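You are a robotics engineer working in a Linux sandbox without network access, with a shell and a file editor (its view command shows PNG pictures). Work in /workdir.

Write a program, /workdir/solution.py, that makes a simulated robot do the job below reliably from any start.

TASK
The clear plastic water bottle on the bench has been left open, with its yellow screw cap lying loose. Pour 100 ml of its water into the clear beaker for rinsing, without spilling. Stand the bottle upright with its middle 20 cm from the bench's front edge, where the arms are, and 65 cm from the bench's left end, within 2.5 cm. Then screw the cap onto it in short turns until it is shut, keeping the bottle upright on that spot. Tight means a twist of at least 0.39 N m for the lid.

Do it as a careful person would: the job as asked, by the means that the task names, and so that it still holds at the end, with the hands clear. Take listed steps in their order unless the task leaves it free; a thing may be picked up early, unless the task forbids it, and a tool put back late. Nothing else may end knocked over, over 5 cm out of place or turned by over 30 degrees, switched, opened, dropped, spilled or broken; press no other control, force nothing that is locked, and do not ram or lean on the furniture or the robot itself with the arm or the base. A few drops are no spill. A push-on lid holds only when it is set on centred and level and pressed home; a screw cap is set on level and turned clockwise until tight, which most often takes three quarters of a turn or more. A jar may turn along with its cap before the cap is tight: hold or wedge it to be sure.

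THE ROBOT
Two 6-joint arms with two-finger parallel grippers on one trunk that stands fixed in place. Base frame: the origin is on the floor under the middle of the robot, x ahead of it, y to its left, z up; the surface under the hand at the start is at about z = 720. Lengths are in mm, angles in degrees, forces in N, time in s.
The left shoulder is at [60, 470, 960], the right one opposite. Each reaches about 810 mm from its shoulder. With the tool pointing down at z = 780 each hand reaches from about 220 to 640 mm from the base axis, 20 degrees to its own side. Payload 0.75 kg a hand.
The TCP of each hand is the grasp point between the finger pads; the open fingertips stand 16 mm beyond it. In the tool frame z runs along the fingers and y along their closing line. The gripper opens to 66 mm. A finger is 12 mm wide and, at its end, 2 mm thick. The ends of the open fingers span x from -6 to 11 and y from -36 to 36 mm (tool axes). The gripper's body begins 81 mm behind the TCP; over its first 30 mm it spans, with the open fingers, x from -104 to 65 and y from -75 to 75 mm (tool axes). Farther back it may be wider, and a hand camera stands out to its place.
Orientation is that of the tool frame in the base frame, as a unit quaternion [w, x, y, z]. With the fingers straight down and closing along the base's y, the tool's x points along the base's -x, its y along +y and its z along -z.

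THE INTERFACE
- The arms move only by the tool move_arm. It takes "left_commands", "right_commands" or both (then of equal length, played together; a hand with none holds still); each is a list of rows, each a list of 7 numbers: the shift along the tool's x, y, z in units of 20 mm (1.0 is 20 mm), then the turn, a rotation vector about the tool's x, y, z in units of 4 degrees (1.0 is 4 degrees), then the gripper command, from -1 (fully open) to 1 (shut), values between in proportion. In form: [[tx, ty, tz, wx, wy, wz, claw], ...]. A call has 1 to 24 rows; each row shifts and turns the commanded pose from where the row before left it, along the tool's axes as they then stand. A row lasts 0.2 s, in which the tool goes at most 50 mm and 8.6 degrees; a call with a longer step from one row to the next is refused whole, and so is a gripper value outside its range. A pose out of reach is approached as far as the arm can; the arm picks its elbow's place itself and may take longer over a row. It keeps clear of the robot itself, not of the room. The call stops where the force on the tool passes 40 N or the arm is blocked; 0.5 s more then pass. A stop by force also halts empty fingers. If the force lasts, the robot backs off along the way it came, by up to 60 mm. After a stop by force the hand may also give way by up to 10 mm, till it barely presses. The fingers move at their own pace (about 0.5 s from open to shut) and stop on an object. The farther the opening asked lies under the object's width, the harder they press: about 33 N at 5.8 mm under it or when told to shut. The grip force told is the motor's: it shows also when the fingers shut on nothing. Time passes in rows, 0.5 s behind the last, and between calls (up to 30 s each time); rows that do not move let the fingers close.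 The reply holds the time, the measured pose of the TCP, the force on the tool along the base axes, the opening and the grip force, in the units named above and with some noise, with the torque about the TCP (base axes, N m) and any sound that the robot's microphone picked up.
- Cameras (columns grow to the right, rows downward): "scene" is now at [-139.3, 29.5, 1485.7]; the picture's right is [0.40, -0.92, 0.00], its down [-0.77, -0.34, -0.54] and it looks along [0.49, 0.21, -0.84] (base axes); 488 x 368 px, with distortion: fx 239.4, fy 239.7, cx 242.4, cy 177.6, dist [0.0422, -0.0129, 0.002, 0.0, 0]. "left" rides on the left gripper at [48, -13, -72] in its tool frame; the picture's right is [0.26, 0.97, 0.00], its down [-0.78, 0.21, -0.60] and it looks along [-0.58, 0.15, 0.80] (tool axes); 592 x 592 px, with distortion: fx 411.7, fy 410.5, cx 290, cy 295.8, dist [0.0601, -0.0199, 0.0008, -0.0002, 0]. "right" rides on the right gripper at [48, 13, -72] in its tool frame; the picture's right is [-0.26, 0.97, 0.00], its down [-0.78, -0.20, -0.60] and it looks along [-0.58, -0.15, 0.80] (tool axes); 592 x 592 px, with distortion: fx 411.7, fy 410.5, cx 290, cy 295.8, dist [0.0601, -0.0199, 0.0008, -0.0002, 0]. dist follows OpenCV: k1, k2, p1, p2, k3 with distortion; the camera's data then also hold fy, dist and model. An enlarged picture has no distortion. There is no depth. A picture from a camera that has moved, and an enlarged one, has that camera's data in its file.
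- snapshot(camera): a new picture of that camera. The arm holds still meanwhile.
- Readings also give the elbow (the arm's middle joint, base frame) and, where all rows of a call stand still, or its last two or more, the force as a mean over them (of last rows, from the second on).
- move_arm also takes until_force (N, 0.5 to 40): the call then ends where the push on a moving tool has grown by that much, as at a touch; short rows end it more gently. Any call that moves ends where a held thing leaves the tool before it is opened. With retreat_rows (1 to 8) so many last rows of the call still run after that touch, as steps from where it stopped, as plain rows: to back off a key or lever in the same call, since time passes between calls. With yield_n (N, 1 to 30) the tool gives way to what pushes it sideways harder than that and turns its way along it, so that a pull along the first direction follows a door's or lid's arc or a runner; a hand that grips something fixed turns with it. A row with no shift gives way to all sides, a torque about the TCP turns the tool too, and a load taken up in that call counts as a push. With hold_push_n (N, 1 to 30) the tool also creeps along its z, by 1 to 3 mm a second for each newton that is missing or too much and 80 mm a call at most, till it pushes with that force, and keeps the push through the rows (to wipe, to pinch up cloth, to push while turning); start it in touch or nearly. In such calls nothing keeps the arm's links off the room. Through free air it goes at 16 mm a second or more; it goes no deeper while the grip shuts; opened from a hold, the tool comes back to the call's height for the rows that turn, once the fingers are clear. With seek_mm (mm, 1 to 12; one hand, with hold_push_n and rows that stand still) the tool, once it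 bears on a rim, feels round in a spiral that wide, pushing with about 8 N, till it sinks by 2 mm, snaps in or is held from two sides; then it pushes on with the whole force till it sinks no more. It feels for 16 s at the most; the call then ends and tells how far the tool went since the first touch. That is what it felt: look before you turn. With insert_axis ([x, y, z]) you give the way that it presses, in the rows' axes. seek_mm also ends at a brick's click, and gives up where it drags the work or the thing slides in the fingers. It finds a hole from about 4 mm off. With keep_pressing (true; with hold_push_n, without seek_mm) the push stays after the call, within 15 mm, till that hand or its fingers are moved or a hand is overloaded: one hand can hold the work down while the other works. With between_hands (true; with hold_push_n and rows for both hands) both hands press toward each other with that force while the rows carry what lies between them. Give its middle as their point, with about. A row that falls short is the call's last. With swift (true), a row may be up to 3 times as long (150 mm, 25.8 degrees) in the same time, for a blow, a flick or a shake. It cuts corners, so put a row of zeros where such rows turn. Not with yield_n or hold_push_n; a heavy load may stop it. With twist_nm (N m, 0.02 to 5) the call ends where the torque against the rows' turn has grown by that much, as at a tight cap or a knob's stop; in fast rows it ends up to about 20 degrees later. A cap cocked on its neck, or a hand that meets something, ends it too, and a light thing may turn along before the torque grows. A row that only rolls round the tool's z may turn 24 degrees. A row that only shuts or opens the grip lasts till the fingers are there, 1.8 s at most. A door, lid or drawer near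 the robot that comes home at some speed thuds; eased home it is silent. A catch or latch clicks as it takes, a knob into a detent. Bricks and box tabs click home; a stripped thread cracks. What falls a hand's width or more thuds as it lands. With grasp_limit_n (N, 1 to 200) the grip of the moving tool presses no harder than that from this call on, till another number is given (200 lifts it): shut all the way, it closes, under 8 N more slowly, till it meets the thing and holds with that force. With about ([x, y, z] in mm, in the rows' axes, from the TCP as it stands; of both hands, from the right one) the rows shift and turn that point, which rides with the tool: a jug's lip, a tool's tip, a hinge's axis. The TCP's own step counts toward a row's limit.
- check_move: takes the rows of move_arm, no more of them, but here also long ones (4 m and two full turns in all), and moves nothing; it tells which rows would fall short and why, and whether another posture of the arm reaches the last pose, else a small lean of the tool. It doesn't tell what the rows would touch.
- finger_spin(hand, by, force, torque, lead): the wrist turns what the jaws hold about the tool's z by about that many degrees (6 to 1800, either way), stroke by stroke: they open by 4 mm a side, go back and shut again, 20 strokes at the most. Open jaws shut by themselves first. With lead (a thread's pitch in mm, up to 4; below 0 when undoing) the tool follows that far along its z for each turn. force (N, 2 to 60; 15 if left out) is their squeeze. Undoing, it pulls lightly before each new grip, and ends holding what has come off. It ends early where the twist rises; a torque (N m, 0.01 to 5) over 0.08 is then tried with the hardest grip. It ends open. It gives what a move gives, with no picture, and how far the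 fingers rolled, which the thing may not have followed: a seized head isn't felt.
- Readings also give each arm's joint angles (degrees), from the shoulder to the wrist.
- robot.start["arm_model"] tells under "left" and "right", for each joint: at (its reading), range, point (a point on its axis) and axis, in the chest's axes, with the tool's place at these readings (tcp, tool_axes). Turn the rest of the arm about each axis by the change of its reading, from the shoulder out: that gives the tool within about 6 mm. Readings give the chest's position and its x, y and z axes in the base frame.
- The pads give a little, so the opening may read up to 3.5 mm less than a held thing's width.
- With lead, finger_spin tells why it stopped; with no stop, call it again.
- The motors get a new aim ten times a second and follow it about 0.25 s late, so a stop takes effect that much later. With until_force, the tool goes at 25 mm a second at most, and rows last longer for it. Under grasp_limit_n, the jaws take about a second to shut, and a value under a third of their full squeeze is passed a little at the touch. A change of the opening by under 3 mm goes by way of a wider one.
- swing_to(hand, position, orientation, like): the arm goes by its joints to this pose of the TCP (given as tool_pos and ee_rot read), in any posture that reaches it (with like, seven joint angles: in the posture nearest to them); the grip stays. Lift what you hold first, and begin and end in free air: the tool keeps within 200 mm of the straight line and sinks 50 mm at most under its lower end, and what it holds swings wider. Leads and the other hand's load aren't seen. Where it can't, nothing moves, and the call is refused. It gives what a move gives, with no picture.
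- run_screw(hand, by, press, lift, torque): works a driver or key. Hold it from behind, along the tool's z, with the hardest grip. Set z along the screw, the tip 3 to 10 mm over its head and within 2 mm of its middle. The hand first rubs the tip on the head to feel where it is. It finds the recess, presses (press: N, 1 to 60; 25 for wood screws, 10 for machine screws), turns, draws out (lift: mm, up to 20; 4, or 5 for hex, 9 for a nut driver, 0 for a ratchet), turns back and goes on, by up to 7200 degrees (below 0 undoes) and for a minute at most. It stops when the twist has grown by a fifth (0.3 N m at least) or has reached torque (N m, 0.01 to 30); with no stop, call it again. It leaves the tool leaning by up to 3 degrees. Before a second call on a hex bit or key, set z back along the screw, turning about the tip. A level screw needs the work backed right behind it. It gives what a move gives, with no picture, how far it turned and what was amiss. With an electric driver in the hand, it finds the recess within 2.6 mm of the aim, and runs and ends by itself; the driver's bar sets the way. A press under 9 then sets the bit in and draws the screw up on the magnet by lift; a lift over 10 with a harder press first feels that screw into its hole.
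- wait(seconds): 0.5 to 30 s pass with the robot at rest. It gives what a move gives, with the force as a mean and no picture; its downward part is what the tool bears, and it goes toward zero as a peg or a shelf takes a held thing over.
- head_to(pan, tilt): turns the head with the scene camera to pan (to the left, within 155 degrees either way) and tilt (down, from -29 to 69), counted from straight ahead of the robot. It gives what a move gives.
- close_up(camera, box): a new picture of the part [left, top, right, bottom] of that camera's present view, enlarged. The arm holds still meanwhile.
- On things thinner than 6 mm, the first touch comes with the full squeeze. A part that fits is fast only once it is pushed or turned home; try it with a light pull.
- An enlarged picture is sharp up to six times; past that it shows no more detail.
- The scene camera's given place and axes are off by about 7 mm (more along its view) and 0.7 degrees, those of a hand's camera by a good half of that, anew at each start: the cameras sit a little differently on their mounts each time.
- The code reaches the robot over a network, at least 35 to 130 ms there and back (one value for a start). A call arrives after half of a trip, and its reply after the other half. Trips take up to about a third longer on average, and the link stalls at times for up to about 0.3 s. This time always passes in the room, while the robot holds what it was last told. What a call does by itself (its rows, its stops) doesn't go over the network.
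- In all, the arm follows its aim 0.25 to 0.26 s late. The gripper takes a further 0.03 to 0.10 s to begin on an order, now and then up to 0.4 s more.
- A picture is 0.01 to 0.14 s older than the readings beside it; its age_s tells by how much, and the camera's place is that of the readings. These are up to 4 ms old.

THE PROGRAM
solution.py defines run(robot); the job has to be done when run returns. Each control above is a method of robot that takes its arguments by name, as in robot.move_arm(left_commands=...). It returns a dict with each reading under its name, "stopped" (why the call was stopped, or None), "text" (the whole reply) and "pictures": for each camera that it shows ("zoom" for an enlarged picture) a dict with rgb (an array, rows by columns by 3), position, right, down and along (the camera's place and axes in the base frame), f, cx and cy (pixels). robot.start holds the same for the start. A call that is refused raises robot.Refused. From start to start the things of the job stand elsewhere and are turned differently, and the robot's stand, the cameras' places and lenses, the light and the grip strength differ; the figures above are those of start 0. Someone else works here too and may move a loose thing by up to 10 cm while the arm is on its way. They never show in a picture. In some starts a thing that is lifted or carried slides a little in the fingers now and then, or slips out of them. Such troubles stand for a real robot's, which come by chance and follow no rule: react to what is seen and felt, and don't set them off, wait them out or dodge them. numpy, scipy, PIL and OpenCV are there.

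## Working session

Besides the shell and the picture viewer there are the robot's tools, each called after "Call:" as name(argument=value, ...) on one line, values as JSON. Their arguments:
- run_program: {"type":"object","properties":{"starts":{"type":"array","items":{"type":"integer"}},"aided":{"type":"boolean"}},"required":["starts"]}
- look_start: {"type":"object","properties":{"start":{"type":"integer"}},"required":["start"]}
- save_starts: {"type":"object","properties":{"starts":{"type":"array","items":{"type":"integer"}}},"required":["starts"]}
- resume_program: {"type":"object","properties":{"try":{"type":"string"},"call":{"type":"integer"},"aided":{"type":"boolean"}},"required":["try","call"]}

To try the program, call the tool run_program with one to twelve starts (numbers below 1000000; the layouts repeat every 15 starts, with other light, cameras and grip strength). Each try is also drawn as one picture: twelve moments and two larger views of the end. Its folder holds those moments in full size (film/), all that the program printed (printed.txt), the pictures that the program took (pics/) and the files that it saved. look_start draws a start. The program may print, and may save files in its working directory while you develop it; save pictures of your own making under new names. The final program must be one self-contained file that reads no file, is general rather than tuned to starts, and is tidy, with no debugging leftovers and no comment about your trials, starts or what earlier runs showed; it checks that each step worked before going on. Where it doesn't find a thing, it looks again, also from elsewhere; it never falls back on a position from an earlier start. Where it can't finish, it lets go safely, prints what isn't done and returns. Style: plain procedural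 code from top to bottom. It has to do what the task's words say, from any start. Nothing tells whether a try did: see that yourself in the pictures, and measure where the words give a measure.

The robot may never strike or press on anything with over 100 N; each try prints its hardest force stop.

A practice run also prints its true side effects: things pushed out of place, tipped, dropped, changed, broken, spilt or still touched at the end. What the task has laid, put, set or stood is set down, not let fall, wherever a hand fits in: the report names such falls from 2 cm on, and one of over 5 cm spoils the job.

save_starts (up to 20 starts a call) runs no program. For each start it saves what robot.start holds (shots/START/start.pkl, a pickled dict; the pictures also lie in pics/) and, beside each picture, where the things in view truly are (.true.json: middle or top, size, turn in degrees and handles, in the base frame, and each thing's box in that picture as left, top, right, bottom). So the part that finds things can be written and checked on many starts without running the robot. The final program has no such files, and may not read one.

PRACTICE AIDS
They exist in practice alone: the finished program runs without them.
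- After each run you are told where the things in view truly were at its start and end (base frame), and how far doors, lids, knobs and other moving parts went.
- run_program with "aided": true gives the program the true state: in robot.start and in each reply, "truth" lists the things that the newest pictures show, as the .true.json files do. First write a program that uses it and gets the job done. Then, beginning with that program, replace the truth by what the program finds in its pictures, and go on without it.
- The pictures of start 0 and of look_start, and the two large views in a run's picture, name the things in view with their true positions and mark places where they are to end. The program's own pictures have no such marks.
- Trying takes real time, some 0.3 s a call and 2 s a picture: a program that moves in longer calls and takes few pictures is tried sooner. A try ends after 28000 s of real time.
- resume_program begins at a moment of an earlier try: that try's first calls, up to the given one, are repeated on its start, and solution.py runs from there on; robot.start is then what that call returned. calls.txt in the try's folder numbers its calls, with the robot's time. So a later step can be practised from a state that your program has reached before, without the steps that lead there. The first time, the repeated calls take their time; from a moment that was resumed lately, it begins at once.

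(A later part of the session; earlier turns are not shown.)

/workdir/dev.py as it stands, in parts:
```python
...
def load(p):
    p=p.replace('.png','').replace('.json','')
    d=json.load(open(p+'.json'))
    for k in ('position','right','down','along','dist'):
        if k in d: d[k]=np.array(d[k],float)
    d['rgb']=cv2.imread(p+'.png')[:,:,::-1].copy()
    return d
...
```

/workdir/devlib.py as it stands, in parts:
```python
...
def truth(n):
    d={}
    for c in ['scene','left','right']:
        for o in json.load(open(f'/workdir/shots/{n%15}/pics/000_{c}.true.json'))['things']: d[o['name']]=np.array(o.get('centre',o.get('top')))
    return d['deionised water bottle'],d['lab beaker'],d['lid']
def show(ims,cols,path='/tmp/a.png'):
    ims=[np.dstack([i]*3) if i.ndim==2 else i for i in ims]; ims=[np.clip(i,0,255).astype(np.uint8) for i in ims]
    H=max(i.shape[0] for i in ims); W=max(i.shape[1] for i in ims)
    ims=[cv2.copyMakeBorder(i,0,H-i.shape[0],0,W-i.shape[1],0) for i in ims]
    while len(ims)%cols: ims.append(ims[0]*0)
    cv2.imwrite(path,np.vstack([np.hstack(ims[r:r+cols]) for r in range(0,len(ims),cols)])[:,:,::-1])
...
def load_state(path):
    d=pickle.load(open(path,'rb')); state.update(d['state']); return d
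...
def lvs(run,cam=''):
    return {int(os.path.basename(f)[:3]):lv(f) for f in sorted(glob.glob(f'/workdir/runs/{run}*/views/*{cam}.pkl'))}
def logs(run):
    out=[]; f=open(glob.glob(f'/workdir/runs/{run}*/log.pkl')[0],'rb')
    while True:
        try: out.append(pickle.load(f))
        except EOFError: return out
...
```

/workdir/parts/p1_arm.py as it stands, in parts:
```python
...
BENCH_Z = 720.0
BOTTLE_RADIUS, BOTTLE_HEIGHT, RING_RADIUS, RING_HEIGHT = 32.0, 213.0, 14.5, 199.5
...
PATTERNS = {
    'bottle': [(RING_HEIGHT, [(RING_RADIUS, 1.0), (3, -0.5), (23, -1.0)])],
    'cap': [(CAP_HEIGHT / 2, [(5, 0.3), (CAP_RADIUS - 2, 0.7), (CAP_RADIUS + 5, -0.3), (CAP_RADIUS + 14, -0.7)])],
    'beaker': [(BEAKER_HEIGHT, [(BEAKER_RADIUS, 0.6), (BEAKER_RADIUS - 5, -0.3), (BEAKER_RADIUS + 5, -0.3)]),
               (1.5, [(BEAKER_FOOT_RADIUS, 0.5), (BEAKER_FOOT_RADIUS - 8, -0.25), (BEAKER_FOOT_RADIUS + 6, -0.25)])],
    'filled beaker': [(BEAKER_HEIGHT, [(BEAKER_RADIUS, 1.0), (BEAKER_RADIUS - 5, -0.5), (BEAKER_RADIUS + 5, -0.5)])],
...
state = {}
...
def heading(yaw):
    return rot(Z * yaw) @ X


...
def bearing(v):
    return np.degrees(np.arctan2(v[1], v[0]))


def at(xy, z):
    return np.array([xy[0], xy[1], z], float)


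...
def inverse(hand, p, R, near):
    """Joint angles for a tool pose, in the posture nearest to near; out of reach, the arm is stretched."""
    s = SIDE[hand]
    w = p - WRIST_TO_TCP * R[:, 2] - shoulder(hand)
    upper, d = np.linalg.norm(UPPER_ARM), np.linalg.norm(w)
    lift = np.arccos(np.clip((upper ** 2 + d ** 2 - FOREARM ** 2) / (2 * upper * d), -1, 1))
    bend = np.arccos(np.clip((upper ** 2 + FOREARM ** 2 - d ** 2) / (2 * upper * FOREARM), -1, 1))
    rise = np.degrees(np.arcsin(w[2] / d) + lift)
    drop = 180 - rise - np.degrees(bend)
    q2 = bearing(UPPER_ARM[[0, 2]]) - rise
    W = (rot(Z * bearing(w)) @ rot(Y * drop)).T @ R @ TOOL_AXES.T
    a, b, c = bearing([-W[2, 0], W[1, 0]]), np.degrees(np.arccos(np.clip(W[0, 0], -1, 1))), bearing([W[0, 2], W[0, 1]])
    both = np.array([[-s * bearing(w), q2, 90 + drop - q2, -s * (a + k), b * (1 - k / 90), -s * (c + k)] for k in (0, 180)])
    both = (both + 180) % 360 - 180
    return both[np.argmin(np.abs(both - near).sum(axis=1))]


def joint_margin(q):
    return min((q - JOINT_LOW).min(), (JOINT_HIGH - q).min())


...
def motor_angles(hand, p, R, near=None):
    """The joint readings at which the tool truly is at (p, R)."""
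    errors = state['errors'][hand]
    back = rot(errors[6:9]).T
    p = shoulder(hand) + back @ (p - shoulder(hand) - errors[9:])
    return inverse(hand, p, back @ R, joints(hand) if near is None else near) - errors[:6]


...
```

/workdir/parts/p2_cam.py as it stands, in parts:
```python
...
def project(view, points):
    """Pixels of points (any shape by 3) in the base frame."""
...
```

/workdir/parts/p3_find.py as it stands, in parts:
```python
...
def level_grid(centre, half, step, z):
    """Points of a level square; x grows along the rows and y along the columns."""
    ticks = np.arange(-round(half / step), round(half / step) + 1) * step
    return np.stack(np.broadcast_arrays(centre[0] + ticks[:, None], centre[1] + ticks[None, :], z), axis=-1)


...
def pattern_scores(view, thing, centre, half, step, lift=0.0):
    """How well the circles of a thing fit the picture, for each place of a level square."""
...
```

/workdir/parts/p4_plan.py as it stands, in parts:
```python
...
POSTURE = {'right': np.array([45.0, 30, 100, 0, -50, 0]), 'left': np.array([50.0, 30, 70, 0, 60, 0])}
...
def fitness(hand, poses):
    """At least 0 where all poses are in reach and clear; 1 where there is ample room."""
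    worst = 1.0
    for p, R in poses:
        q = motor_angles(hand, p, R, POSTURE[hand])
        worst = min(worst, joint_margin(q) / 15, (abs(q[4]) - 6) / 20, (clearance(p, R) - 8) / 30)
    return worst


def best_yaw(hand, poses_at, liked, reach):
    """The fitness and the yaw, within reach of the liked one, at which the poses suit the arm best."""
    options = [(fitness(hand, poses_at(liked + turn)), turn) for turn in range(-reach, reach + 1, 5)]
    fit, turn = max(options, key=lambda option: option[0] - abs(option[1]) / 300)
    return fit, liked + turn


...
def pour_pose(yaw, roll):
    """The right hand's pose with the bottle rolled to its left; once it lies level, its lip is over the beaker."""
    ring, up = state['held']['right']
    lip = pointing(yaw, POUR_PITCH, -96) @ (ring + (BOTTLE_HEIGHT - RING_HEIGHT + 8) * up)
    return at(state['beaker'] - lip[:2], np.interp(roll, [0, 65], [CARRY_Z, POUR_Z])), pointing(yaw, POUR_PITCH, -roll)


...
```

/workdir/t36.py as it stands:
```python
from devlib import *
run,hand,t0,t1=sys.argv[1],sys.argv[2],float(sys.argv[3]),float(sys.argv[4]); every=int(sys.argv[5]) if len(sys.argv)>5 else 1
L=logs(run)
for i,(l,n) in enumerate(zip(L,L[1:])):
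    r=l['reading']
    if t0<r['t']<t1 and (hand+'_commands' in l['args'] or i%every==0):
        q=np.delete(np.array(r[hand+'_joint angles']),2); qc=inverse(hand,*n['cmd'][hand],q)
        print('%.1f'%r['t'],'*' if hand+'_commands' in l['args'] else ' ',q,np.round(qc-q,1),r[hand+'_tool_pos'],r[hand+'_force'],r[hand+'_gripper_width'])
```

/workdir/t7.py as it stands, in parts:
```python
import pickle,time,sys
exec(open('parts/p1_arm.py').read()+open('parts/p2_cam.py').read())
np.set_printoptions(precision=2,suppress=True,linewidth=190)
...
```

```bash
cd /workdir && cat devlib.py | head -60; ls runs/019_start28/views | tr '\n' ' ' | cut -c1-1500; for s in 27 28 29 31 40; do grep -E "cap in hand" runs/019_start$s/notes.txt | cut -c1-100; done
```

```text
import pickle,time,sys,glob,os,json
exec(''.join(open(f).read() for f in sorted(glob.glob('/workdir/parts/p*.py'))))
np.set_printoptions(precision=2,suppress=True,linewidth=190)
BENCH={0:(0,0),1:(100,50),2:(50,-50),3:(100,50),4:(50,0),5:(0,0),6:(50,50),7:(0,0),8:(100,0),9:(0,0),10:(100,0),11:(100,0),12:(50,0),13:(100,0),14:(0,0)}
def truth(n):
    d={}
    for c in ['scene','left','right']:
        for o in json.load(open(f'/workdir/shots/{n%15}/pics/000_{c}.true.json'))['things']: d[o['name']]=np.array(o.get('centre',o.get('top')))
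    return d['deionised water bottle'],d['lab beaker'],d['lid']
def show(ims,cols,path='/tmp/a.png'):
    ims=[np.dstack([i]*3) if i.ndim==2 else i for i in ims]; ims=[np.clip(i,0,255).astype(np.uint8) for i in ims]
    H=max(i.shape[0] for i in ims); W=max(i.shape[1] for i in ims)
    ims=[cv2.copyMakeBorder(i,0,H-i.shape[0],0,W-i.shape[1],0) for i in ims]
    while len(ims)%cols: ims.append(ims[0]*0)
    cv2.imwrite(path,np.vstack([np.hstack(ims[r:r+cols]) for r in range(0,len(ims),cols)])[:,:,::-1])
def rect(view,c,z,half,step):
    g=np.arange(-half,half+step/2,step); P=np.stack(np.broadcast_arrays(c[0]-g[:,None],c[1]-g[None],z),-1)
    return cv2.remap(view['rgb'],project(view,P).astype(np.float32),None,cv2.INTER_CUBIC)
def load_state(path):
    d=pickle.load(open(path,'rb')); state.update(d['state']); return d
def pic(path,camera):
    j=json.load(open(path[:-4]+'.json')); j['rgb']=cv2.imread(path)[:,:,::-1]; return view_of(camera,j)
def lv(path):
    v=pickle.load(open(path,'rb')); v['rgb']=cv2.imdecode(v['rgb'],1); return v
def lvs(run,cam=''):
    return {int(os.path.basename(f)[:3]):lv(f) for f in sorted(glob.glob(f'/workdir/runs/{run}*/views/*{cam}.pkl'))}
def logs(run):
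    out=[]; f=open(glob.glob(f'/workdir/runs/{run}*/log.pkl')[0],'rb')
    while True:
        try: out.append(pickle.load(f))
        except EOFError: return out
def note(*a): print(*a)
def tell(*a): pass
def keep(*a,**k): pass
def jac(hand,q):
    p,R=forward(hand,q); J=np.zeros((6,6))
    for i in range(6):
        p1,R1=forward(hand,q+1e-3*np.eye(6)[i]); J[:3,i]=(p1-p)/1000/np.radians(1e-3); J[3:,i]=rotvec(R1@R.T)/1e-3
    return J
def scatter(sets,title='',W=260,H=260,line=False):
    im=np.full((H,W,3),255,np.uint8); A=np.vstack(sets); lo,hi=A.min(0),A.max(0); f=lambda p:(int(10+(p[0]-lo[0])/(hi[0]-lo[0]+1e-9)*(W-20)),int(H-10-(p[1]-lo[1])/(hi[1]-lo[1]+1e-9)*(H-40)))
    cv2.line(im,f((lo[0],0)),f((hi[0],0)),(200,200,200)); cv2.line(im,f((0,lo[1])),f((0,hi[1])),(200,200,200))
    for S,c in zip(sets,[(220,0,0),(0,150,0),(0,0,220),(200,120,0),(150,0,150),(0,150,150)]*9):
        for i,p in enumerate(S):
            cv2.circle(im,f(p),1,c,-1)
            if line and i: cv2.line(im,f(S[i-1]),f(p),c)
    cv2.putText(im,'%s x%.1f..%.1f y%.1f..%.1f'%(title,lo[0],hi[0],lo[1],hi[1]),(2,12),0,0.4,(0,0,0)); return im
073_scene.pkl 074_scene.pkl 075_scene.pkl 076_scene.pkl 083_left.pkl 086_left.pkl 089_left.pkl 094_right.pkl 107_right.pkl 122_right.pkl 126_right.pkl 131_left.pkl 132_left.pkl 134_right.pkl 140_left.pkl 142_right.pkl 145_left.pkl 147_right.pkl 150_left.pkl 152_right.pkl 155_left.pkl 157_right.pkl 160_left.pkl 162_right.pkl 165_left.pkl 167_right.pkl 170_left.pkl 172_right.pkl 175_left.pkl 177_right.pkl 180_left.pkl 182_right.pkl 185_left.pkl 187_right.pkl 190_left.pkl 192_right.pkl 195_left.pkl 197_left.pkl 201_right.pkl 207_right.pkl 210_right.pkl 211_scene.pkl 212_scene.pkl 213_scene.pkl 214_scene.pkl 220_left.pkl 225_left.pkl 237_left.pkl 241_left.pkl 245_right.pkl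 249_right.pkl 267_right.pkl 273_right.pkl 279_left.pkl 305_left.pkl 311_left.pkl 459_left.pkl 474_left.pkl 499_left.pkl 519_scene.pkl 
 348.6 cap in hand [ 3.06 -0.61 12.09] [-0.34  0.   -0.94] 14.59 30.10 33.20
 353.2 cap in hand [ 3.15 -0.61 12.33] [-0.34  0.   -0.94] 14.59 30.10 33.40
 394.3 cap in hand [ 3.7  -0.61 13.81] [-0.35  0.   -0.94] 14.59 30.30 32.70
 350.6 cap in hand [ 3.39  0.45 11.86] [-0.35  0.   -0.94] 14.86 30.00 33.10
 355.2 cap in hand [ 3.45  0.45 12.04] [-0.36  0.   -0.93] 14.86 30.00 32.60
 392.6 cap in hand [ 3.48  0.45 12.12] [-0.35  0.   -0.94] 14.86 30.00 32.80
 370.8 cap in hand [ 2.98  0.51 12.26] [-0.34  0.   -0.94] 14.79 30.40 32.60
 375.3 cap in hand [ 2.87  0.51 11.96] [-0.37  0.   -0.93] 14.79 30.40 33.20
 416.0 cap in hand [ 2.84  0.52 11.88] [-0.34  0.   -0.94] 14.79 30.40 33.20
 482.1 cap in hand [ 4.13 -0.71 12.69] [-0.35 -0.01 -0.94] 14.89 30.30 32.80
 487.1 cap in hand [ 3.86 -0.72 11.95] [-0.37 -0.01 -0.93] 14.89 30.30 33.10
 534.8 cap in hand [ 4.03 -0.72 12.39] [-0.36 -0.01 -0.93] 14.89 30.30 33.10
 363.9 cap in hand [ 4.73 -0.97 11.5 ] [-0.34 -0.   -0.94] 14.17 30.30 32.10
 368.6 cap in hand [ 4.72 -0.97 11.48] [-0.35 -0.   -0.94] 14.17 30.30 31.80
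 405.3 cap in hand [ 5.06 -0.97 12.38] [-0.31 -0.   -0.95] 14.17 30.30 31.90
```

```bash
cd /workdir && cat > t44.py <<'E'
from devlib import *
V=lvs('019_start28','left')
d=load_state('runs/019_start28/seated.pkl'); neck=state['stand']; print(neck)
ims=[]
for n in (279,305,311):
    v=V[n]; im=v['rgb'].copy()
    for z,r,c in ((BENCH_Z+219.2,16,(255,0,0)),(BENCH_Z+RING_HEIGHT,RING_RADIUS,(0,0,255))):
        for a in range(0,360,10): cv2.circle(im,tuple(np.round(project(v,at(neck,z)+r*heading(a))).astype(int)),1,c,-1)
    c=project(v,at(neck,930)).astype(int); y0=np.clip(c[1]-150,0,292); x0=np.clip(c[0]-150,0,292)
    ims.append(im[y0:y0+300,x0:x0+300])
show(ims,3)
E
python3 t44.py
```

```text
[446.5  13.1]
```

View /tmp/a.png

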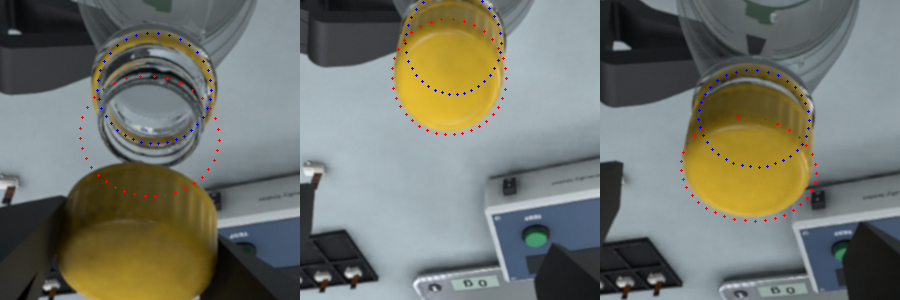

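```bash
cd /workdir && cat > t45.py <<'E'
from devlib import *
def loc2(view,thing,centre,half,step=0.3,frac=0.93):
    s=pattern_scores(view,thing,centre,half,step); g=level_grid(centre,half,step,0)[...,:2]
    w=np.maximum(s-frac*s.max(),0)
    return g[np.unravel_index(np.argmax(s),s.shape)]-centre,(g*w[...,None]).sum((0,1))/w.sum()-centre,round(float(s.max()),2)
PATTERNS['A']=[(217.5,[(14,1),(16.5,-1)]),(RING_HEIGHT,[(RING_RADIUS-1,0.6),(RING_RADIUS+2.5,-0.6)])]
PATTERNS['B']=[(12.3,[(14,1),(16.5,-1)]),(0.5,[(14,1),(16.5,-1)])]
for s in (27,28,29,31,40):
    run='019_start%d'%s
    V=lvs(run,'left'); L={l['n']:l for l in logs(run)}
    load_state('runs/%s/seated.pkl'%run); neck=state['stand']; t0=state['reading']['t']
    for n,v in V.items():
        if v['t']>t0: print(s,n,'%.0f'%v['t'],'z%.0f'%v['tools']['left'][0][2],*loc2(v,'A',neck,16))
    place=state['cap from'][0]
    load_state('runs/%s/poured.pkl'%run); t1=state['reading']['t']
    for n,v in [(n,v) for n,v in V.items() if v['t']>t1][:3]:
        print('   cap',n,'z%.0f'%v['tools']['left'][0][2],*loc2(v,'B',place,10),'old',*loc2(v,'cap',place,10))
E
python3 t45.py
```

```text
27 312 421 z1009 [ 1.8 -0.9] [ 1.83 -1.04] 0.94
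27 321 428 z971 [ 1.8 -1.2] [ 1.72 -1.12] 0.87
   cap 215 z803 [0.  1.2] [-0.21  1.25] 1.19 old [-0.3  0. ] [0.09 0.08] 1.0
   cap 220 z763 [-0.3  1.5] [-0.26  1.47] 1.21 old [0. 0.] [ 0.36 -0.72] 0.99
   cap 233 z739 [0.3 0.3] [0.33 0.44] 1.09 old [ 0.6 -4.8] [ 1.14 -3.37] 0.9
28 305 415 z1012 [ 1.2 -0.9] [ 1.   -0.73] 0.95
28 311 420 z971 [ 0.3 -0.6] [ 0.23 -0.52] 0.86
28 459 587 z1008 [ 11.1 -10.5] [ 11.15 -10.65] 1.0
28 474 612 z1011 [ 10.8 -10.5] [ 11.02 -10.66] 1.0
28 499 645 z999 [ 10.8 -10.2] [ 10.99 -10.39] 1.0
   cap 220 z801 [-1.5  0.6] [-1.52  0.52] 1.19 old [-0.6  0.6] [-0.2   0.38] 1.0
   cap 225 z763 [-1.8  0.3] [-1.69  0.26] 1.19 old [0. 0.] [0.53 0.09] 1.0
   cap 237 z739 [-0.9  0.6] [-0.8   0.71] 1.03 old [ 5.1 -1.8] [ 3.02 -0.21] 0.9
29 310 435 z1011 [ 0.  -1.5] [ 0.17 -1.56] 0.88
29 317 441 z970 [ 0.9 -1.2] [ 0.78 -1.26] 0.8
   cap 222 z802 [-0.3  1.5] [-0.4   1.46] 1.16 old [-0.6  0.6] [-0.23  0.31] 1.0
   cap 226 z763 [-0.3  1.2] [-0.49  1.35] 1.18 old [0. 0.] [-0.16 -0.6 ] 0.99
   cap 242 z739 [0.9 0.9] [0.88 0.96] 1.0 old [-0.6 -4.2] [ 0.42 -1.71] 0.88
31 387 556 z1011 [0.6 0.3] [0.86 0.37] 0.97
31 399 566 z972 [1.2 1.2] [1.12 1.12] 0.89
31 511 698 z1008 [0.6 0. ] [ 0.59 -0.11] 1.01
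31 519 704 z969 [0.  0.3] [0.18 0.44] 1.02
31 586 782 z1009 [11.7 -9.6] [11.84 -9.59] 0.99
31 602 806 z1009 [11.1 -9.3] [11.29 -9.39] 0.99
31 610 813 z967 [10.8 -8.7] [10.75 -8.63] 1.01
   cap 297 z803 [-1.5  0.9] [-1.55  0.82] 1.19 old [-0.6  0.6] [-0.41  0.65] 1.0
   cap 301 z763 [-1.2  0.6] [-1.28  0.62] 1.19 old [0. 0.] [0.61 0.35] 0.99
   cap 313 z740 [-0.6 -2.4] [-0.61 -2.53] 0.98 old [ 5.7 -0.6] [ 3.05 -2.32] 0.88
40 299 424 z1008 [ 1.2 -0.9] [ 1.32 -0.92] 0.93
40 305 430 z969 [ 0.9 -0.9] [ 1.03 -0.74] 0.85
   cap 218 z804 [0.  1.5] [0.  1.3] 1.2 old [0. 0.] [0.28 0.12] 1.0
   cap 223 z762 [-0.3  1.8] [-0.36  1.61] 1.23 old [0. 0.] [ 0.24 -0.46] 0.99
   cap 237 z739 [-2.1  1.5] [-1.97  1.62] 1.07 old [-2.4 -3.3] [-1.02 -2.24] 0.89
```

```bash
cd /workdir && grep -B200 "KEPT poured" runs/019_start31/notes.txt | grep -E "dip|follow|T |hand|side|yaw" | cut -c1-100 | awk '/follow/{printf "%s %s %s %s %s | ", $3,$4,$5,$6,$7; next}{print}'
```

```text
KEPT survey call 71
  86.5 side grip 1.00 45 10
 155.3 bottle in hand [-93.49   0.15 -12.9 ] [-0.98 -0.   -0.17] 58.10 33.00
  T gripped 155.3 bottle 542,-95,827 t0 y149; beaker 474,165,767 t0 y125; lid 390,150,726 t0 y-90;
[27.63 0. 7.23] 3.05 0.76 | [ 3.82 0. -1.6 ] | [7.33 0. 0.46] 0.07 1.72 |   T down 181.0 bottle 542,-94,827 t1 y156; beaker 474,165,767 t0 y125; lid 390,150,726 t0 y-90;
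 193.3 bottle in hand [-91.23   0.17 -15.34] [-0.99  0.   -0.17] 58.40 33.00
  T stood 193.3 bottle 540,-94,827 t0 y156; beaker 474,165,767 t0 y125; lid 390,150,726 t0 y-90;
[-0.58 0. 0.81] -2.19 1.49 | KEPT taken call 152
 199.4 pour yaw 0.31 25
[ 5.35 0. -3.79] -2.81 | KEPT tilted call 166
[ 0.07 0. -0.93] -0.10 |  231.9 dip 2.70 70.70 73.70 0.00 [-1.98  1.54 -2.45]
[ 1.91 0. -0.95] 0.42 |  242.9 dip 2.70 73.40 75.94 0.00 [-1.62 -0.09 -2.96]
[ 0.01 0. -0.09] 0.01 |  253.9 dip 2.70 76.10 78.43 0.00 [-1.75 -0.48 -3.19]
[-0.2 0. 0.5] -0.09 1.43 |  264.9 dip 2.70 78.80 81.25 0.00 [-1.11 -0.21 -3.25]
[-0.01 0. 0.04] 0.12 1.45 |  275.9 dip 2.70 81.50 83.74 0.00 [-1.02 -0.18 -4.46]
[-1.37 0. 0.37] -0.51 1.45 |  286.8 dip 2.70 84.20 86.26 0.00 [-1.61  0.86 -4.97]
[ 1.66 0. -1.08] 0.44 |  297.6 dip 2.70 86.90 89.09 6.01 [-1.61 -0.57 -4.67]
[0.22 0. 0.32] 0.11 1.43 |  308.5 dip 2.70 89.60 91.59 38.40 [-1.23 -1.05 -4.93]
[-0.04 0. -0.09] 0.11 1.42 |  319.5 dip 2.40 92.00 93.50 72.45 [-1.07 -1.21 -4.76]
[ 2.06 0. -5.04] -5.09 |  338.3 dip 1.92 90.91 87.62 72.45 [0.46 1.01 2.71]
[-1.41 0. 1.08] -0.82 1.42 |  349.1 dip 1.92 92.83 87.12 72.45 [0.67 2.52 2.17]
[ 0.48 0. -0.61] 0.00 |  359.9 dip 1.92 94.74 88.85 72.45 [-0.77  0.93 -1.92]
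[-0.27 0. 0.14] 0.00 1.41 |  370.8 dip 1.92 96.66 89.08 72.78 [-2.47  0.19 -7.17]
[-0.19 0. 0.25] -0.09 1.46 |  381.3 dip 1.88 98.54 90.79 71.12 [-2.5  -0.71 -7.86]
[ 1.07 0. -0.47] 1.05 |  392.1 dip 2.06 100.60 92.55 75.12 [-3.24 -1.57 -9.94]
[ 0.09 0. -0.05] -0.20 |  402.8 dip 1.60 102.20 93.73 85.81 [-3.66 -2.4  -9.79]
[-0.15 0. 0.07] -0.20 1.48 |  413.5 dip 0.72 102.92 93.28 87.14 [-2.63 -1.2  -5.84]
[-1.08 -0. 0.15] -0.41 1.52 |  424.4 dip 1.05 103.97 93.33 91.82 [ -4.66  -1.8  -10.1 ]
[0.36 0. 0.27] -0.09 1.47 |  435.0 dip 0.62 104.58 94.18 99.83 [ -4.8   -2.58 -10.46]
  T poured 435.0 bottle 552,85,853 t94 y-127; beaker 474,165,767 t0 y125; lid 390,150,726 t0 y-90;
[-0.99 0. 0.26] -0.64 1.42 | KEPT poured call 281
```

```bash
cd /workdir && python3 t36.py 019_start31 right 308 440 1000 | cut -c1-120
```

```text
308.5 * [  54.6   59.5   55.7   92.7  -30.7 -160.5] [-0.1 -1.7 -0.6 -0.1  0.2  0. ] [556.5, 52.3, 855.6] [1.9, 3.6, -2.4
314.5 * [  54.6   59.5   55.7   93.1  -30.7 -169.7] [-0.1 -1.7 -0.6 -0.5  0.2 -0.1] [556.3, 52.3, 855.3] [-2.0, -2.6, -1
319.5 * [  54.6   59.4   55.7   93.   -30.7 -163.2] [-0.1 -1.6 -0.6 -0.4  0.2  0.4] [556.6, 52.2, 855.7] [1.2, 2.7, -1.8
322.6 * [  54.5   59.4   53.    96.3  -30.4 -164. ] [-0.1 -0.3 -1.2 -0.3 -0.   0.2] [559.9, 58.7, 871.0] [-16.1, -19.9, 
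323.4 * [  54.4   61.5   51.3   97.3  -30.5 -164.6] [-0.1 -0.6 -0.9 -0.4 -0.   0.3] [561.8, 59.2, 856.5] [-15.2, -21.0, 
324.2 * [  54.4   61.5   51.2   97.5  -30.5 -164.8] [-0.1 -1.  -0.6 -0.5 -0.   0.5] [562.0, 59.2, 856.4] [-6.9, -8.8, 1.
325.0 * [  54.4   61.5   51.2   97.   -30.8 -164.1] [-0.1 -1.5 -0.3  0.1  0.2 -0.1] [562.7, 58.7, 857.1] [-0.1, 0.6, 1.2
325.9 * [  54.4   61.5   51.4   97.3  -30.9 -164.4] [-0.1 -2.3 -0.   0.   0.5 -0.3] [562.3, 57.4, 854.8] [10.3, 14.8, -6
326.7 * [  54.4   61.5   51.8   97.8  -30.5 -165.4] [-0.1 -3.1 -0.4 -0.5  0.3  0.6] [560.9, 57.3, 851.9] [0.6, 2.0, -7.1
327.5 * [  54.4   61.3   51.7   96.9  -30.6 -164. ] [-0.1 -3.6 -0.5 -0.1  0.3 -0.1] [562.0, 58.0, 856.7] [13.4, 18.8, -1
328.3 * [  54.4   61.2   51.7   97.8  -30.5 -164.9] [-0.1 -3.7 -0.6 -0.8  0.3  0.5] [561.6, 58.1, 856.8] [-0.9, -2.0, -9
329.1 * [  54.4   61.    51.5   97.6  -30.3 -164.7] [-0.  -3.5 -0.6 -1.   0.   0.6] [562.1, 59.2, 860.4] [4.4, 7.4, -10.
329.9 * [  54.4   61.    51.4   97.5  -30.4 -164.5] [-0.  -1.4 -0.5 -0.9  0.1  0.4] [562.1, 59.4, 860.9] [-11.1, -16.6, 
333.3 * [  54.4   61.1   51.2   97.1  -30.6 -169.9] [-0.  -1.5 -0.3 -0.5  0.3 -3.1] [562.6, 59.7, 862.7] [-5.2, -8.4, -0
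338.3 * [  54.4   61.1   51.1   97.6  -30.6 -166.8] [-0.  -1.5 -0.2 -1.   0.3  0.8] [562.6, 60.0, 862.7] [-6.5, -8.9, 2.
344.1 * [  54.4   61.1   51.    97.2  -30.6 -169.9] [-0.  -1.5 -0.1 -0.6  0.3 -5. ] [562.7, 60.1, 862.7] [0.3, 0.1, -5.8
349.1 * [  54.4   61.2   51.1   96.9  -30.5 -168.2] [-0.  -1.6 -0.2 -0.3  0.2  0.3] [562.8, 60.0, 862.2] [2.8, 4.4, -0.5
354.9 * [  54.4   61.2   52.3   95.5  -30.3 -169.9] [-0.  -1.6 -1.4  1.1  0.  -6.9] [561.1, 58.2, 854.9] [-3.8, -5.2, -4
359.9 * [  54.4   61.2   51.6   97.2  -30.4 -169.8] [-0.  -1.6 -0.7 -0.6  0.1 -0. ] [561.6, 59.1, 858.2] [-6.2, -9.4, 0.
365.8 * [  54.4   61.2   52.3   95.2  -30.3 -169.9] [-0.  -1.6 -1.4  1.4  0.  -8.8] [561.1, 58.2, 855.0] [3.6, 6.9, -8.3
370.8 * [  54.4   61.2   52.9   94.3  -30.1 -167.6] [-0.  -1.6 -2.   2.3 -0.2 -4.1] [560.4, 57.7, 853.4] [4.3, 5.1, -4.0
376.3 * [  54.4   61.1   53.2   93.5  -30.2 -170.1] [ -0.   -1.5  -2.3   3.1  -0.1 349.5] [560.4, 56.7, 852.6] [5.1, 7.0
381.3 * [  54.4   61.    53.1   94.9  -30.2 -169.9] [-0.  -1.4 -2.2  1.7 -0.1 -3.7] [560.0, 56.7, 852.6] [-6.4, -9.1, -1
387.1 * [  54.4   61.    53.7   92.1  -30.2 -170.1] [ -0.   -1.4  -2.8   4.5  -0.1 347.4] [559.9, 56.4, 851.7] [6.1, 10.
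392.1 * [  54.4   61.    53.9   92.6  -30.  -168.6] [-0.  -1.4 -3.   4.  -0.3 -7.1] [559.4, 56.4, 850.9] [6.2, 8.9, -5.1
397.8 * [  54.4   60.9   54.7   90.8  -30.1 -170.1] [ -0.   -1.3  -3.8   5.8  -0.2 345.8] [558.8, 55.0, 848.2] [6.8, 10.
402.8 * [  54.4   60.8   54.1   93.   -30.  -170. ] [-0.  -1.2 -3.2  3.6 -0.3 -7.3] [558.9, 55.8, 851.0] [-3.7, -5.6, -1
408.5 * [  54.4   60.8   54.4   91.2  -30.1 -170.1] [ -0.   -1.2  -3.5   5.4  -0.2 345.1] [559.1, 55.7, 851.2] [6.0, 8.0
413.5 * [  54.4   60.7   53.8   92.8  -30.1 -170. ] [-0.  -1.1 -2.9  3.8 -0.2 -8. ] [560.1, 56.8, 854.9] [-3.8, -6.5, 0.
419.1 * [  54.4   60.7   54.4   90.9  -30.1 -170.1] [ -0.   -1.1  -3.5   5.7  -0.2 344. ] [559.6, 55.7, 852.5] [5.1, 7.8
424.4 * [  54.4   60.6   54.7   91.1  -30.  -169.1] [ -0.   -1.   -3.8   5.5  -0.3 -10. ] [558.6, 55.3, 850.9] [2.2, 3.1
430.0 * [  54.4   60.6   55.1   90.   -29.9 -170.2] [ -0.   -1.   -4.2   6.6  -0.4 343.5] [558.4, 54.8, 850.2] [6.3, 9.2
435.0 * [  54.4   60.5   55.1   90.7  -29.9 -169.5] [ -0.   -0.9  -4.2   5.9  -0.4 -10.2] [558.2, 54.6, 850.6] [0.1, 0.5
439.5 * [  54.4   60.3   59.2   88.3  -29.4 -122. ] [ -0.1  -2.2  -3.6   6.4  -0.2 -11.1] [549.1, 45.6, 825.7] [14.1, 21
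```

```bash
cd /workdir && cat t41.py; python3 - <<'E'
from devlib import *
for n in range(15): print(n,*truth(n))
E
```

```text
from devlib import *
load_state('runs/017_start22/taken.pkl')
for y in (200,150,100,50,0,-50,-100):
    row=[]
    for x in (400,450,500,550,600,650,700):
        state['beaker']=np.array([x,y]); row.append('/'.join('%4.1f'%best_pour(p)[0] for p in (10,20,30)))
    print('%4d'%y,*row,sep='  ')
print([tuple(truth(n)[1][:2].astype(int).tolist()) for n in range(15)])
print([tuple(truth(n)[0][:2].astype(int).tolist()) for n in range(15)])
0 [360. -56. 826.] [441.  45. 767.] [290. 100. 726.]
1 [541. -96. 826.] [474. 165. 767.] [390. 150. 726.]
2 [ 374. -198.  826.] [514.  34. 767.] [340.  50. 726.]
3 [376. -47. 826.] [562.  54. 767.] [390. 150. 726.]
4 [559. -48. 826.] [371. 182. 767.] [340. 100. 726.]
5 [299.  16. 826.] [496. -21. 767.] [290. 100. 726.]
6 [469. -29. 826.] [496.  74. 767.] [340. 150. 726.]
7 [400. -70. 826.] [439.  72. 767.] [290. 100. 726.]
8 [612. -98. 826.] [477. 108. 767.] [390. 100. 726.]
9 [ 495. -102.  826.] [472.  99. 767.] [290. 100. 726.]
10 [418.  -8. 826.] [569.   1. 767.] [390. 100. 726.]
11 [360. -58. 826.] [586. -31. 767.] [390. 100. 726.]
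12 [ 421. -207.  826.] [534. -35. 767.] [340. 100. 726.]
13 [516. -88. 826.] [504. 109. 767.] [390. 100. 726.]
14 [ 374. -192.  826.] [429. 109. 767.] [290. 100. 726.]
```

```bash
cd /workdir && python3 - <<'E'
p='parts/p1_arm.py'; s=open(p).read()
s=s.replace("both = (both + 180) % 360 - 180","both = near + (both - near + 180) % 360 - 180")
open(p,'w').write(s)
p='parts/p4_plan.py'; s=open(p).read()
s=s.replace('''    """At least 0 where all poses are in reach and clear; 1 where there is ample room."""
    worst = 1.0
    for p, R in poses:
        q = motor_angles(hand, p, R, POSTURE[hand])
''','''    """At least 0 where these poses, one after the other, are in reach and clear; 1 where there is ample room."""
    worst, q = 1.0, POSTURE[hand]
    for p, R in poses:
        q = motor_angles(hand, p, R, q)
''')
open(p,'w').write(s)
E
cat > t41.py <<'E'
from devlib import *
import devlib
load_state('runs/019_start31/taken.pkl')
def best(p):
    devlib.POUR_PITCH=p
    return best_yaw('right', lambda yaw: [pour_pose(yaw, roll) for roll in (0, 35, 65, 105)], 25, 60)
for y in (260,200,150,100,50,0,-50,-100):
    row=[]
    for x in (300,400,450,500,550,600,650):
        state['beaker']=np.array([x,y]); row.append('/'.join('%4.1f'%best(p)[0] for p in (0,10,20,30)))
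    print('%4d'%y,*row,sep='  ')
for n in range(15):
    state['beaker']=truth(n)[1][:2]; print(n,state['beaker'],*['%.2f@%d'%best(p) for p in (0,5,10,15,20,30)])
E
python3 t41.py
```

```text
 260  -0.3/-0.1/ 0.1/ 0.1  -1.2/-0.9/-1.1/-1.1  -1.7/-1.5/-1.2/-1.1  -1.7/-1.4/-1.2/-1.1  -1.6/-1.4/-1.2/-1.1  -1.6/-1.4/-1.2/-1.1  -1.6/-1.4/-1.2/-1.1
 200   0.3/ 0.6/ 0.8/ 0.8  -0.1/ 0.2/ 0.3/ 0.4  -0.4/-0.2/-0.1/-0.1  -1.0/-0.8/-0.8/-1.1  -1.7/-1.5/-1.3/-1.1  -1.6/-1.4/-1.2/-1.1  -1.6/-1.4/-1.2/-1.1
 150   0.6/ 0.9/ 1.0/ 0.8   0.4/ 0.7/ 0.9/ 1.0   0.2/ 0.4/ 0.6/ 0.7  -0.2/ 0.1/ 0.2/ 0.2  -0.7/-0.5/-0.4/-0.7  -1.7/-1.5/-1.3/-1.1  -1.7/-1.4/-1.3/-1.1
 100   0.6/ 0.9/ 1.0/ 0.8   0.6/ 0.9/ 1.0/ 1.0   0.6/ 0.9/ 1.0/ 1.0   0.3/ 0.5/ 0.7/ 0.8  -0.1/ 0.2/ 0.3/ 0.4  -0.6/-0.4/-0.3/-0.4  -1.7/-1.5/-1.3/-1.1
  50   0.6/ 0.9/ 1.0/ 0.8   0.6/ 0.9/ 1.0/ 0.9   0.6/ 0.9/ 1.0/ 0.9   0.6/ 0.9/ 1.0/ 1.0   0.3/ 0.6/ 0.8/ 0.9  -0.1/ 0.2/ 0.3/ 0.4  -0.7/-0.4/-0.3/-0.5
   0   0.6/ 0.9/ 1.0/ 1.0   0.6/ 0.9/ 1.0/ 1.0   0.6/ 0.9/ 1.0/ 0.9   0.6/ 0.9/ 1.0/ 0.9   0.6/ 0.9/ 1.0/ 1.0   0.3/ 0.6/ 0.7/ 0.9  -0.1/ 0.1/ 0.3/ 0.3
 -50   0.6/ 0.9/ 1.0/ 1.0   0.6/ 0.9/ 1.0/ 1.0   0.6/ 0.9/ 1.0/ 1.0   0.6/ 0.9/ 1.0/ 1.0   0.6/ 0.9/ 1.0/ 0.8   0.6/ 0.9/ 1.0/ 1.0   0.2/ 0.5/ 0.6/ 0.8
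-100   0.6/ 0.9/ 0.9/ 1.0   0.6/ 0.9/ 1.0/ 1.0   0.6/ 0.9/ 1.0/ 1.0   0.6/ 0.9/ 1.0/ 1.0   0.6/ 0.9/ 1.0/ 0.9   0.6/ 0.9/ 1.0/ 1.0   0.5/ 0.8/ 0.9/ 1.0
0 [441.  45.] 0.57@25 0.69@25 0.85@25 1.00@25 1.00@25 0.96@20
1 [474. 165.] -0.16@25 -0.02@25 0.09@25 0.18@25 0.23@25 0.25@20
2 [514.  34.] 0.57@25 0.69@25 0.85@25 1.00@20 1.00@15 1.00@10
3 [562.  54.] 0.22@15 0.36@15 0.49@15 0.59@15 0.63@20 0.74@10
4 [371. 182.] 0.27@30 0.41@30 0.54@30 0.64@30 0.60@40 0.80@25
5 [496. -21.] 0.57@25 0.69@25 0.85@25 1.00@20 1.00@15 0.80@15
6 [496.  74.] 0.49@25 0.64@25 0.79@20 0.90@20 0.97@20 1.00@15
7 [439.  72.] 0.57@25 0.69@25 0.85@25 1.00@25 1.00@25 1.00@20
8 [477. 108.] 0.35@25 0.50@25 0.63@25 0.73@25 0.76@25 0.92@20
9 [472.  99.] 0.45@25 0.60@25 0.73@25 0.84@25 0.93@25 1.00@20
10 [569.   1.] 0.52@15 0.67@15 0.81@15 0.92@15 0.95@15 1.00@5
11 [586. -31.] 0.57@15 0.69@20 0.85@15 1.00@10 1.00@10 1.00@5
12 [534. -35.] 0.57@25 0.69@25 0.85@25 1.00@15 1.00@10 0.91@10
13 [504. 109.] 0.17@25 0.31@25 0.44@25 0.55@20 0.46@30 0.69@20
14 [429. 109.] 0.57@25 0.69@25 0.85@25 1.00@25 1.00@25 1.00@20
```

```bash
cd /workdir && cat > t46.py <<'E'
from devlib import *
import devlib
for f in ('taken','tilted'):
  d=load_state('runs/019_start31/%s.pkl'%f); print(state['beaker'],state['held']['right'],state['errors']['right'])
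  for pitch in (20,):
    devlib.POUR_PITCH=pitch
    for yaw in (15,20,25,30,35,40):
        q=POSTURE['right']; out=[]
        for roll in (0,35,65,92,105):
            q=motor_angles('right',*pour_pose(yaw,roll),q); out.append(q.round())
        print(pitch,yaw,out[0],out[2],out[4],'%.2f'%fitness('right',[pour_pose(yaw, roll) for roll in (0, 35, 65, 105)]))
E
python3 t46.py
```

```text
[472.5 159.5] (array([-91.81,   0.17, -14.53]), array([-0.98,  0.  , -0.21])) [ 1.56  0.26  0.06 -7.    1.78 -2.76 -0.43 -0.25  0.02 -1.3   1.12 -0.44]
20 15 [ 58.  46.  53. 116. -45. -93.] [  58.   58.   58.   98.  -43. -134.] [  58.   58.   58.   98.  -43. -174.] -0.62
20 20 [ 56.  46.  54. 116. -39. -96.] [  56.   57.   59.   94.  -37. -133.] [  56.   57.   59.   94.  -37. -173.] -0.54
20 25 [ 54.  46.  54. -61.  29.  80.] [ 54.  57.  59. -90.  27.  48.] [ 54.  57.  59. -90.  27.   8.] 0.31
20 30 [ 52.  46.  53. -57.  23.  73.] [ 52.  58.  58. -94.  21.  49.] [ 52.  58.  58. -94.  21.   9.] 0.28
20 35 [ 51.  47.  51. -47.  18.  62.] [ 51.  59.  56. -99.  15.  51.] [ 51.  59.  56. -99.  15.  11.] 0.22
20 40 [ 49.  49.  48. -31.  14.  43.] [  49.   60.   53. -103.    9.   53.] [  49.   60.   53. -103.    9.   13.] 0.12
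[472.5 159.2] (array([-86.46,   0.17, -18.32]), array([-0.97,  0.  , -0.26])) [ 1.56  0.26  0.06 -7.    1.78 -2.76 -0.43 -0.25  0.02 -1.3   1.12 -0.44]
20 15 [ 58.  48.  50. 117. -46. -96.] [  58.   59.   55.  100.  -43. -137.] [  58.   59.   55.  100.  -43. -177.] -0.79
20 20 [ 56.  48.  51. 118. -40. -98.] [  56.   59.   56.   96.  -37. -136.] [  56.   59.   56.   96.  -37. -176.] -0.73
20 25 [ 54.  47.  51. -59.  30.  77.] [ 54.  59.  56. -87.  27.  45.] [ 54.  59.  56. -87.  27.   5.] 0.22
20 30 [ 53.  48.  50. -54.  24.  70.] [ 53.  59.  55. -91.  21.  45.] [ 53.  59.  55. -91.  21.   5.] 0.19
20 35 [ 51.  49.  48. -45.  19.  59.] [ 51.  60.  54. -94.  15.  46.] [ 51.  60.  54. -94.  15.   6.] 0.13
20 40 [ 49.  51.  45. -29.  16.  42.] [ 49.  62.  51. -95.   9.  44.] [ 49.  62.  51. -95.   9.   4.] 0.03
```

```bash
cd /workdir && python3 - <<'E'
p='parts/p1_arm.py'; s=open(p).read()
old=s[s.index("    both = np.array([[-s * bearing(w)"):s.index("def joint_margin")]
new='''    flip = 0 if near[4] > 0 else 180
    q = np.array([-s * bearing(w), q2, 90 + drop - q2, -s * (a + flip), np.copysign(b, near[4]), -s * (c + flip)])
    return near + (q - near + 180) % 360 - 180


'''
s=s.replace(old,new).replace('"""Joint angles for a tool pose, in the posture nearest to near; out of reach, the arm is stretched."""','"""Joint angles for a tool pose, with the wrist bent the same way as in near; out of reach, the arm is stretched."""')
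open(p,'w').write(s)
E
python3 - <<'E'
import pickle
d=pickle.load(open('/workdir/shots/0/start.pkl','rb'))
print([j['range'] for j in d['arm_model']['right']['joints']] if 'joints' in d['arm_model']['right'] else d['arm_model']['right'])
E
cat > t41.py <<'E'
from devlib import *
import devlib
load_state('runs/019_start31/taken.pkl')
def best(p):
    devlib.POUR_PITCH=p
    f,yaw=best_yaw('right', lambda yaw: [pour_pose(yaw, roll) for roll in (0, 35, 65, 98)], 25, 60)
    return f,yaw
for n in range(15):
    state['beaker']=truth(n)[1][:2]; print(n,state['beaker'],*['%.2f@%d'%best(p) for p in (0,5,10,15,20,25)])
state['beaker']=np.array([472.5,159.5])
for pitch in (5,10,15,20):
    devlib.POUR_PITCH=pitch
    for yaw in (20,30,40,50,60):
        q=POSTURE['right']; out=[]
        for roll in (0,35,65,98):
            q=motor_angles('right',*pour_pose(yaw,roll),q); out.append(q.round())
        print(pitch,yaw,out[0],out[3],'%.2f'%fitness('right',[pour_pose(yaw, roll) for roll in (0, 35, 65, 98)]))
E
python3 t41.py
```

```text
{'at': [50.45, 8.52, 0.0, 83.09, -0.04, 88.92, 50.34], 'range': [[-175.0, 175.0], [-104.0, 70.0], [0.0, 0.0], [2.0, 178.0], [-175.0, 175.0], [-105.0, 126.0], [-175.0, 175.0]], 'point': [[60.0, -470.0, -48.1], [60.0, -470.0, 0.0], [60.0, -470.0, 0.0], [125.8, -390.3, 287.9], [253.1, -236.2, 282.2], [316.8, -159.1, 279.4], [316.2, -159.9, 174.7]], 'axis': [[0.0, 0.0, 1.0], [-0.7711, 0.6368, 0.0], [0.0, 0.0, 0.0], [-0.7711, 0.6368, 0.0], [0.6365, 0.7708, -0.0281], [-0.7711, 0.6367, -0.0008], [-0.0053, -0.0076, -1.0]], 'slides': [False, False, False, False, False, False, False], 'tcp': [315.8, -160.6, 79.7], 'tool_axes': [[-1.0, -0.001, 0.0045], [-0.0011, 1.0, -0.0076], [-0.0045, -0.0076, -1.0]]}
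0 [441.  45.] 0.55@25 0.69@25 0.81@25 0.96@25 1.00@25 1.00@20
1 [474. 165.] -0.16@25 -0.02@25 0.09@25 0.18@25 -0.15@30 -0.92@10
2 [514.  34.] 0.55@25 0.69@25 0.81@25 0.96@20 1.00@15 0.98@15
3 [562.  54.] 0.22@15 0.36@15 0.49@15 0.59@15 0.66@15 0.03@45
4 [371. 182.] 0.27@30 0.41@30 0.54@30 0.64@30 0.73@30 0.06@45
5 [496. -21.] 0.55@25 0.69@25 0.81@25 0.96@20 1.00@15 1.00@15
6 [496.  74.] 0.49@25 0.64@25 0.79@20 0.90@20 0.99@20 0.80@25
7 [439.  72.] 0.55@25 0.69@25 0.81@25 0.96@25 1.00@25 1.00@25
8 [477. 108.] 0.35@25 0.50@25 0.63@25 0.73@25 0.81@25 0.38@30
9 [472.  99.] 0.45@25 0.60@25 0.73@25 0.84@25 0.93@25 0.67@30
10 [569.   1.] 0.52@15 0.67@15 0.81@15 0.92@15 1.00@10 0.85@15
11 [586. -31.] 0.54@20 0.69@20 0.81@20 0.96@10 1.00@10 0.96@10
12 [534. -35.] 0.55@25 0.69@25 0.81@25 0.96@15 1.00@10 1.00@10
13 [504. 109.] 0.17@25 0.31@25 0.44@25 0.55@20 0.62@20 0.02@50
14 [429. 109.] 0.55@25 0.69@25 0.81@25 0.96@25 1.00@25 0.87@30
5 20 [ 57.  47.  63.  81. -42. -62.] [  57.   61.   62.   67.  -47. -141.] 0.04
5 30 [ 53.  47.  63.  68. -30. -53.] [  53.   62.   62.   51.  -38. -130.] 0.03
5 40 [ 49.  49.  59.  47. -18. -35.] [  49.   63.   57.   30.  -30. -115.] -0.10
5 50 [ 46.  53.  50. -10. -11.  20.] [ 46.  68.  48.   0. -24. -89.] -0.38
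5 60 [ 43.  62.  32. -83. -17.  92.] [ 43.  77.  29. -46. -21. -44.] -0.99
10 20 [ 57.  46.  61.  91. -39. -72.] [  57.   60.   62.   74.  -43. -147.] 0.16
10 30 [ 53.  46.  61.  84. -26. -68.] [  53.   60.   61.   59.  -33. -137.] 0.14
10 40 [ 49.  48.  56.  73. -13. -60.] [  49.   62.   57.   36.  -24. -121.] 0.01
10 50 [ 46.  53.  47. -72.  -4.  82.] [ 46.  66.  48.  -3. -17. -86.] -0.29
10 60 [  43.   64.   26. -115.  -20.  124.] [ 43.  76.  28. -68. -17. -23.] -0.92
15 20 [ 56.  45.  58. 104. -38. -84.] [  56.   58.   61.   83.  -39. -156.] 0.25
15 30 [ 53.  46.  58. 103. -25. -87.] [  53.   59.   60.   70.  -28. -148.] 0.23
15 40 [  49.   48.   53.  117.  -13. -104.] [  49.   61.   56.   49.  -17. -133.] 0.08
15 50 [  46.   54.   42. -156.  -11.  165.] [ 46.  65.  46. -13.  -9. -76.] -0.23
15 60 [  43.   70.   11. -140.  -30.  150.] [  43.   76.   24. -100.  -17.    9.] -0.94
20 20 [ 56.  46.  54. 116. -39. -96.] [  56.   57.   59.   94.  -37. -166.] -0.08
20 30 [  52.   46.   53.  123.  -27. -107.] [  52.   58.   58.   86.  -25. -164.] 0.08
20 40 [  49.   49.   48.  149.  -18. -137.] [  49.   60.   53.   77.  -12. -160.] 0.12
20 50 [  46.   56.   36. -165.  -20.  175.] [  46.   65.   43. -110.   -5.   22.] -0.64
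20 60 [  43.   68.   11. -147.  -35.  155.] [  43.   81.   11. -134.  -25.   43.] -1.26
```

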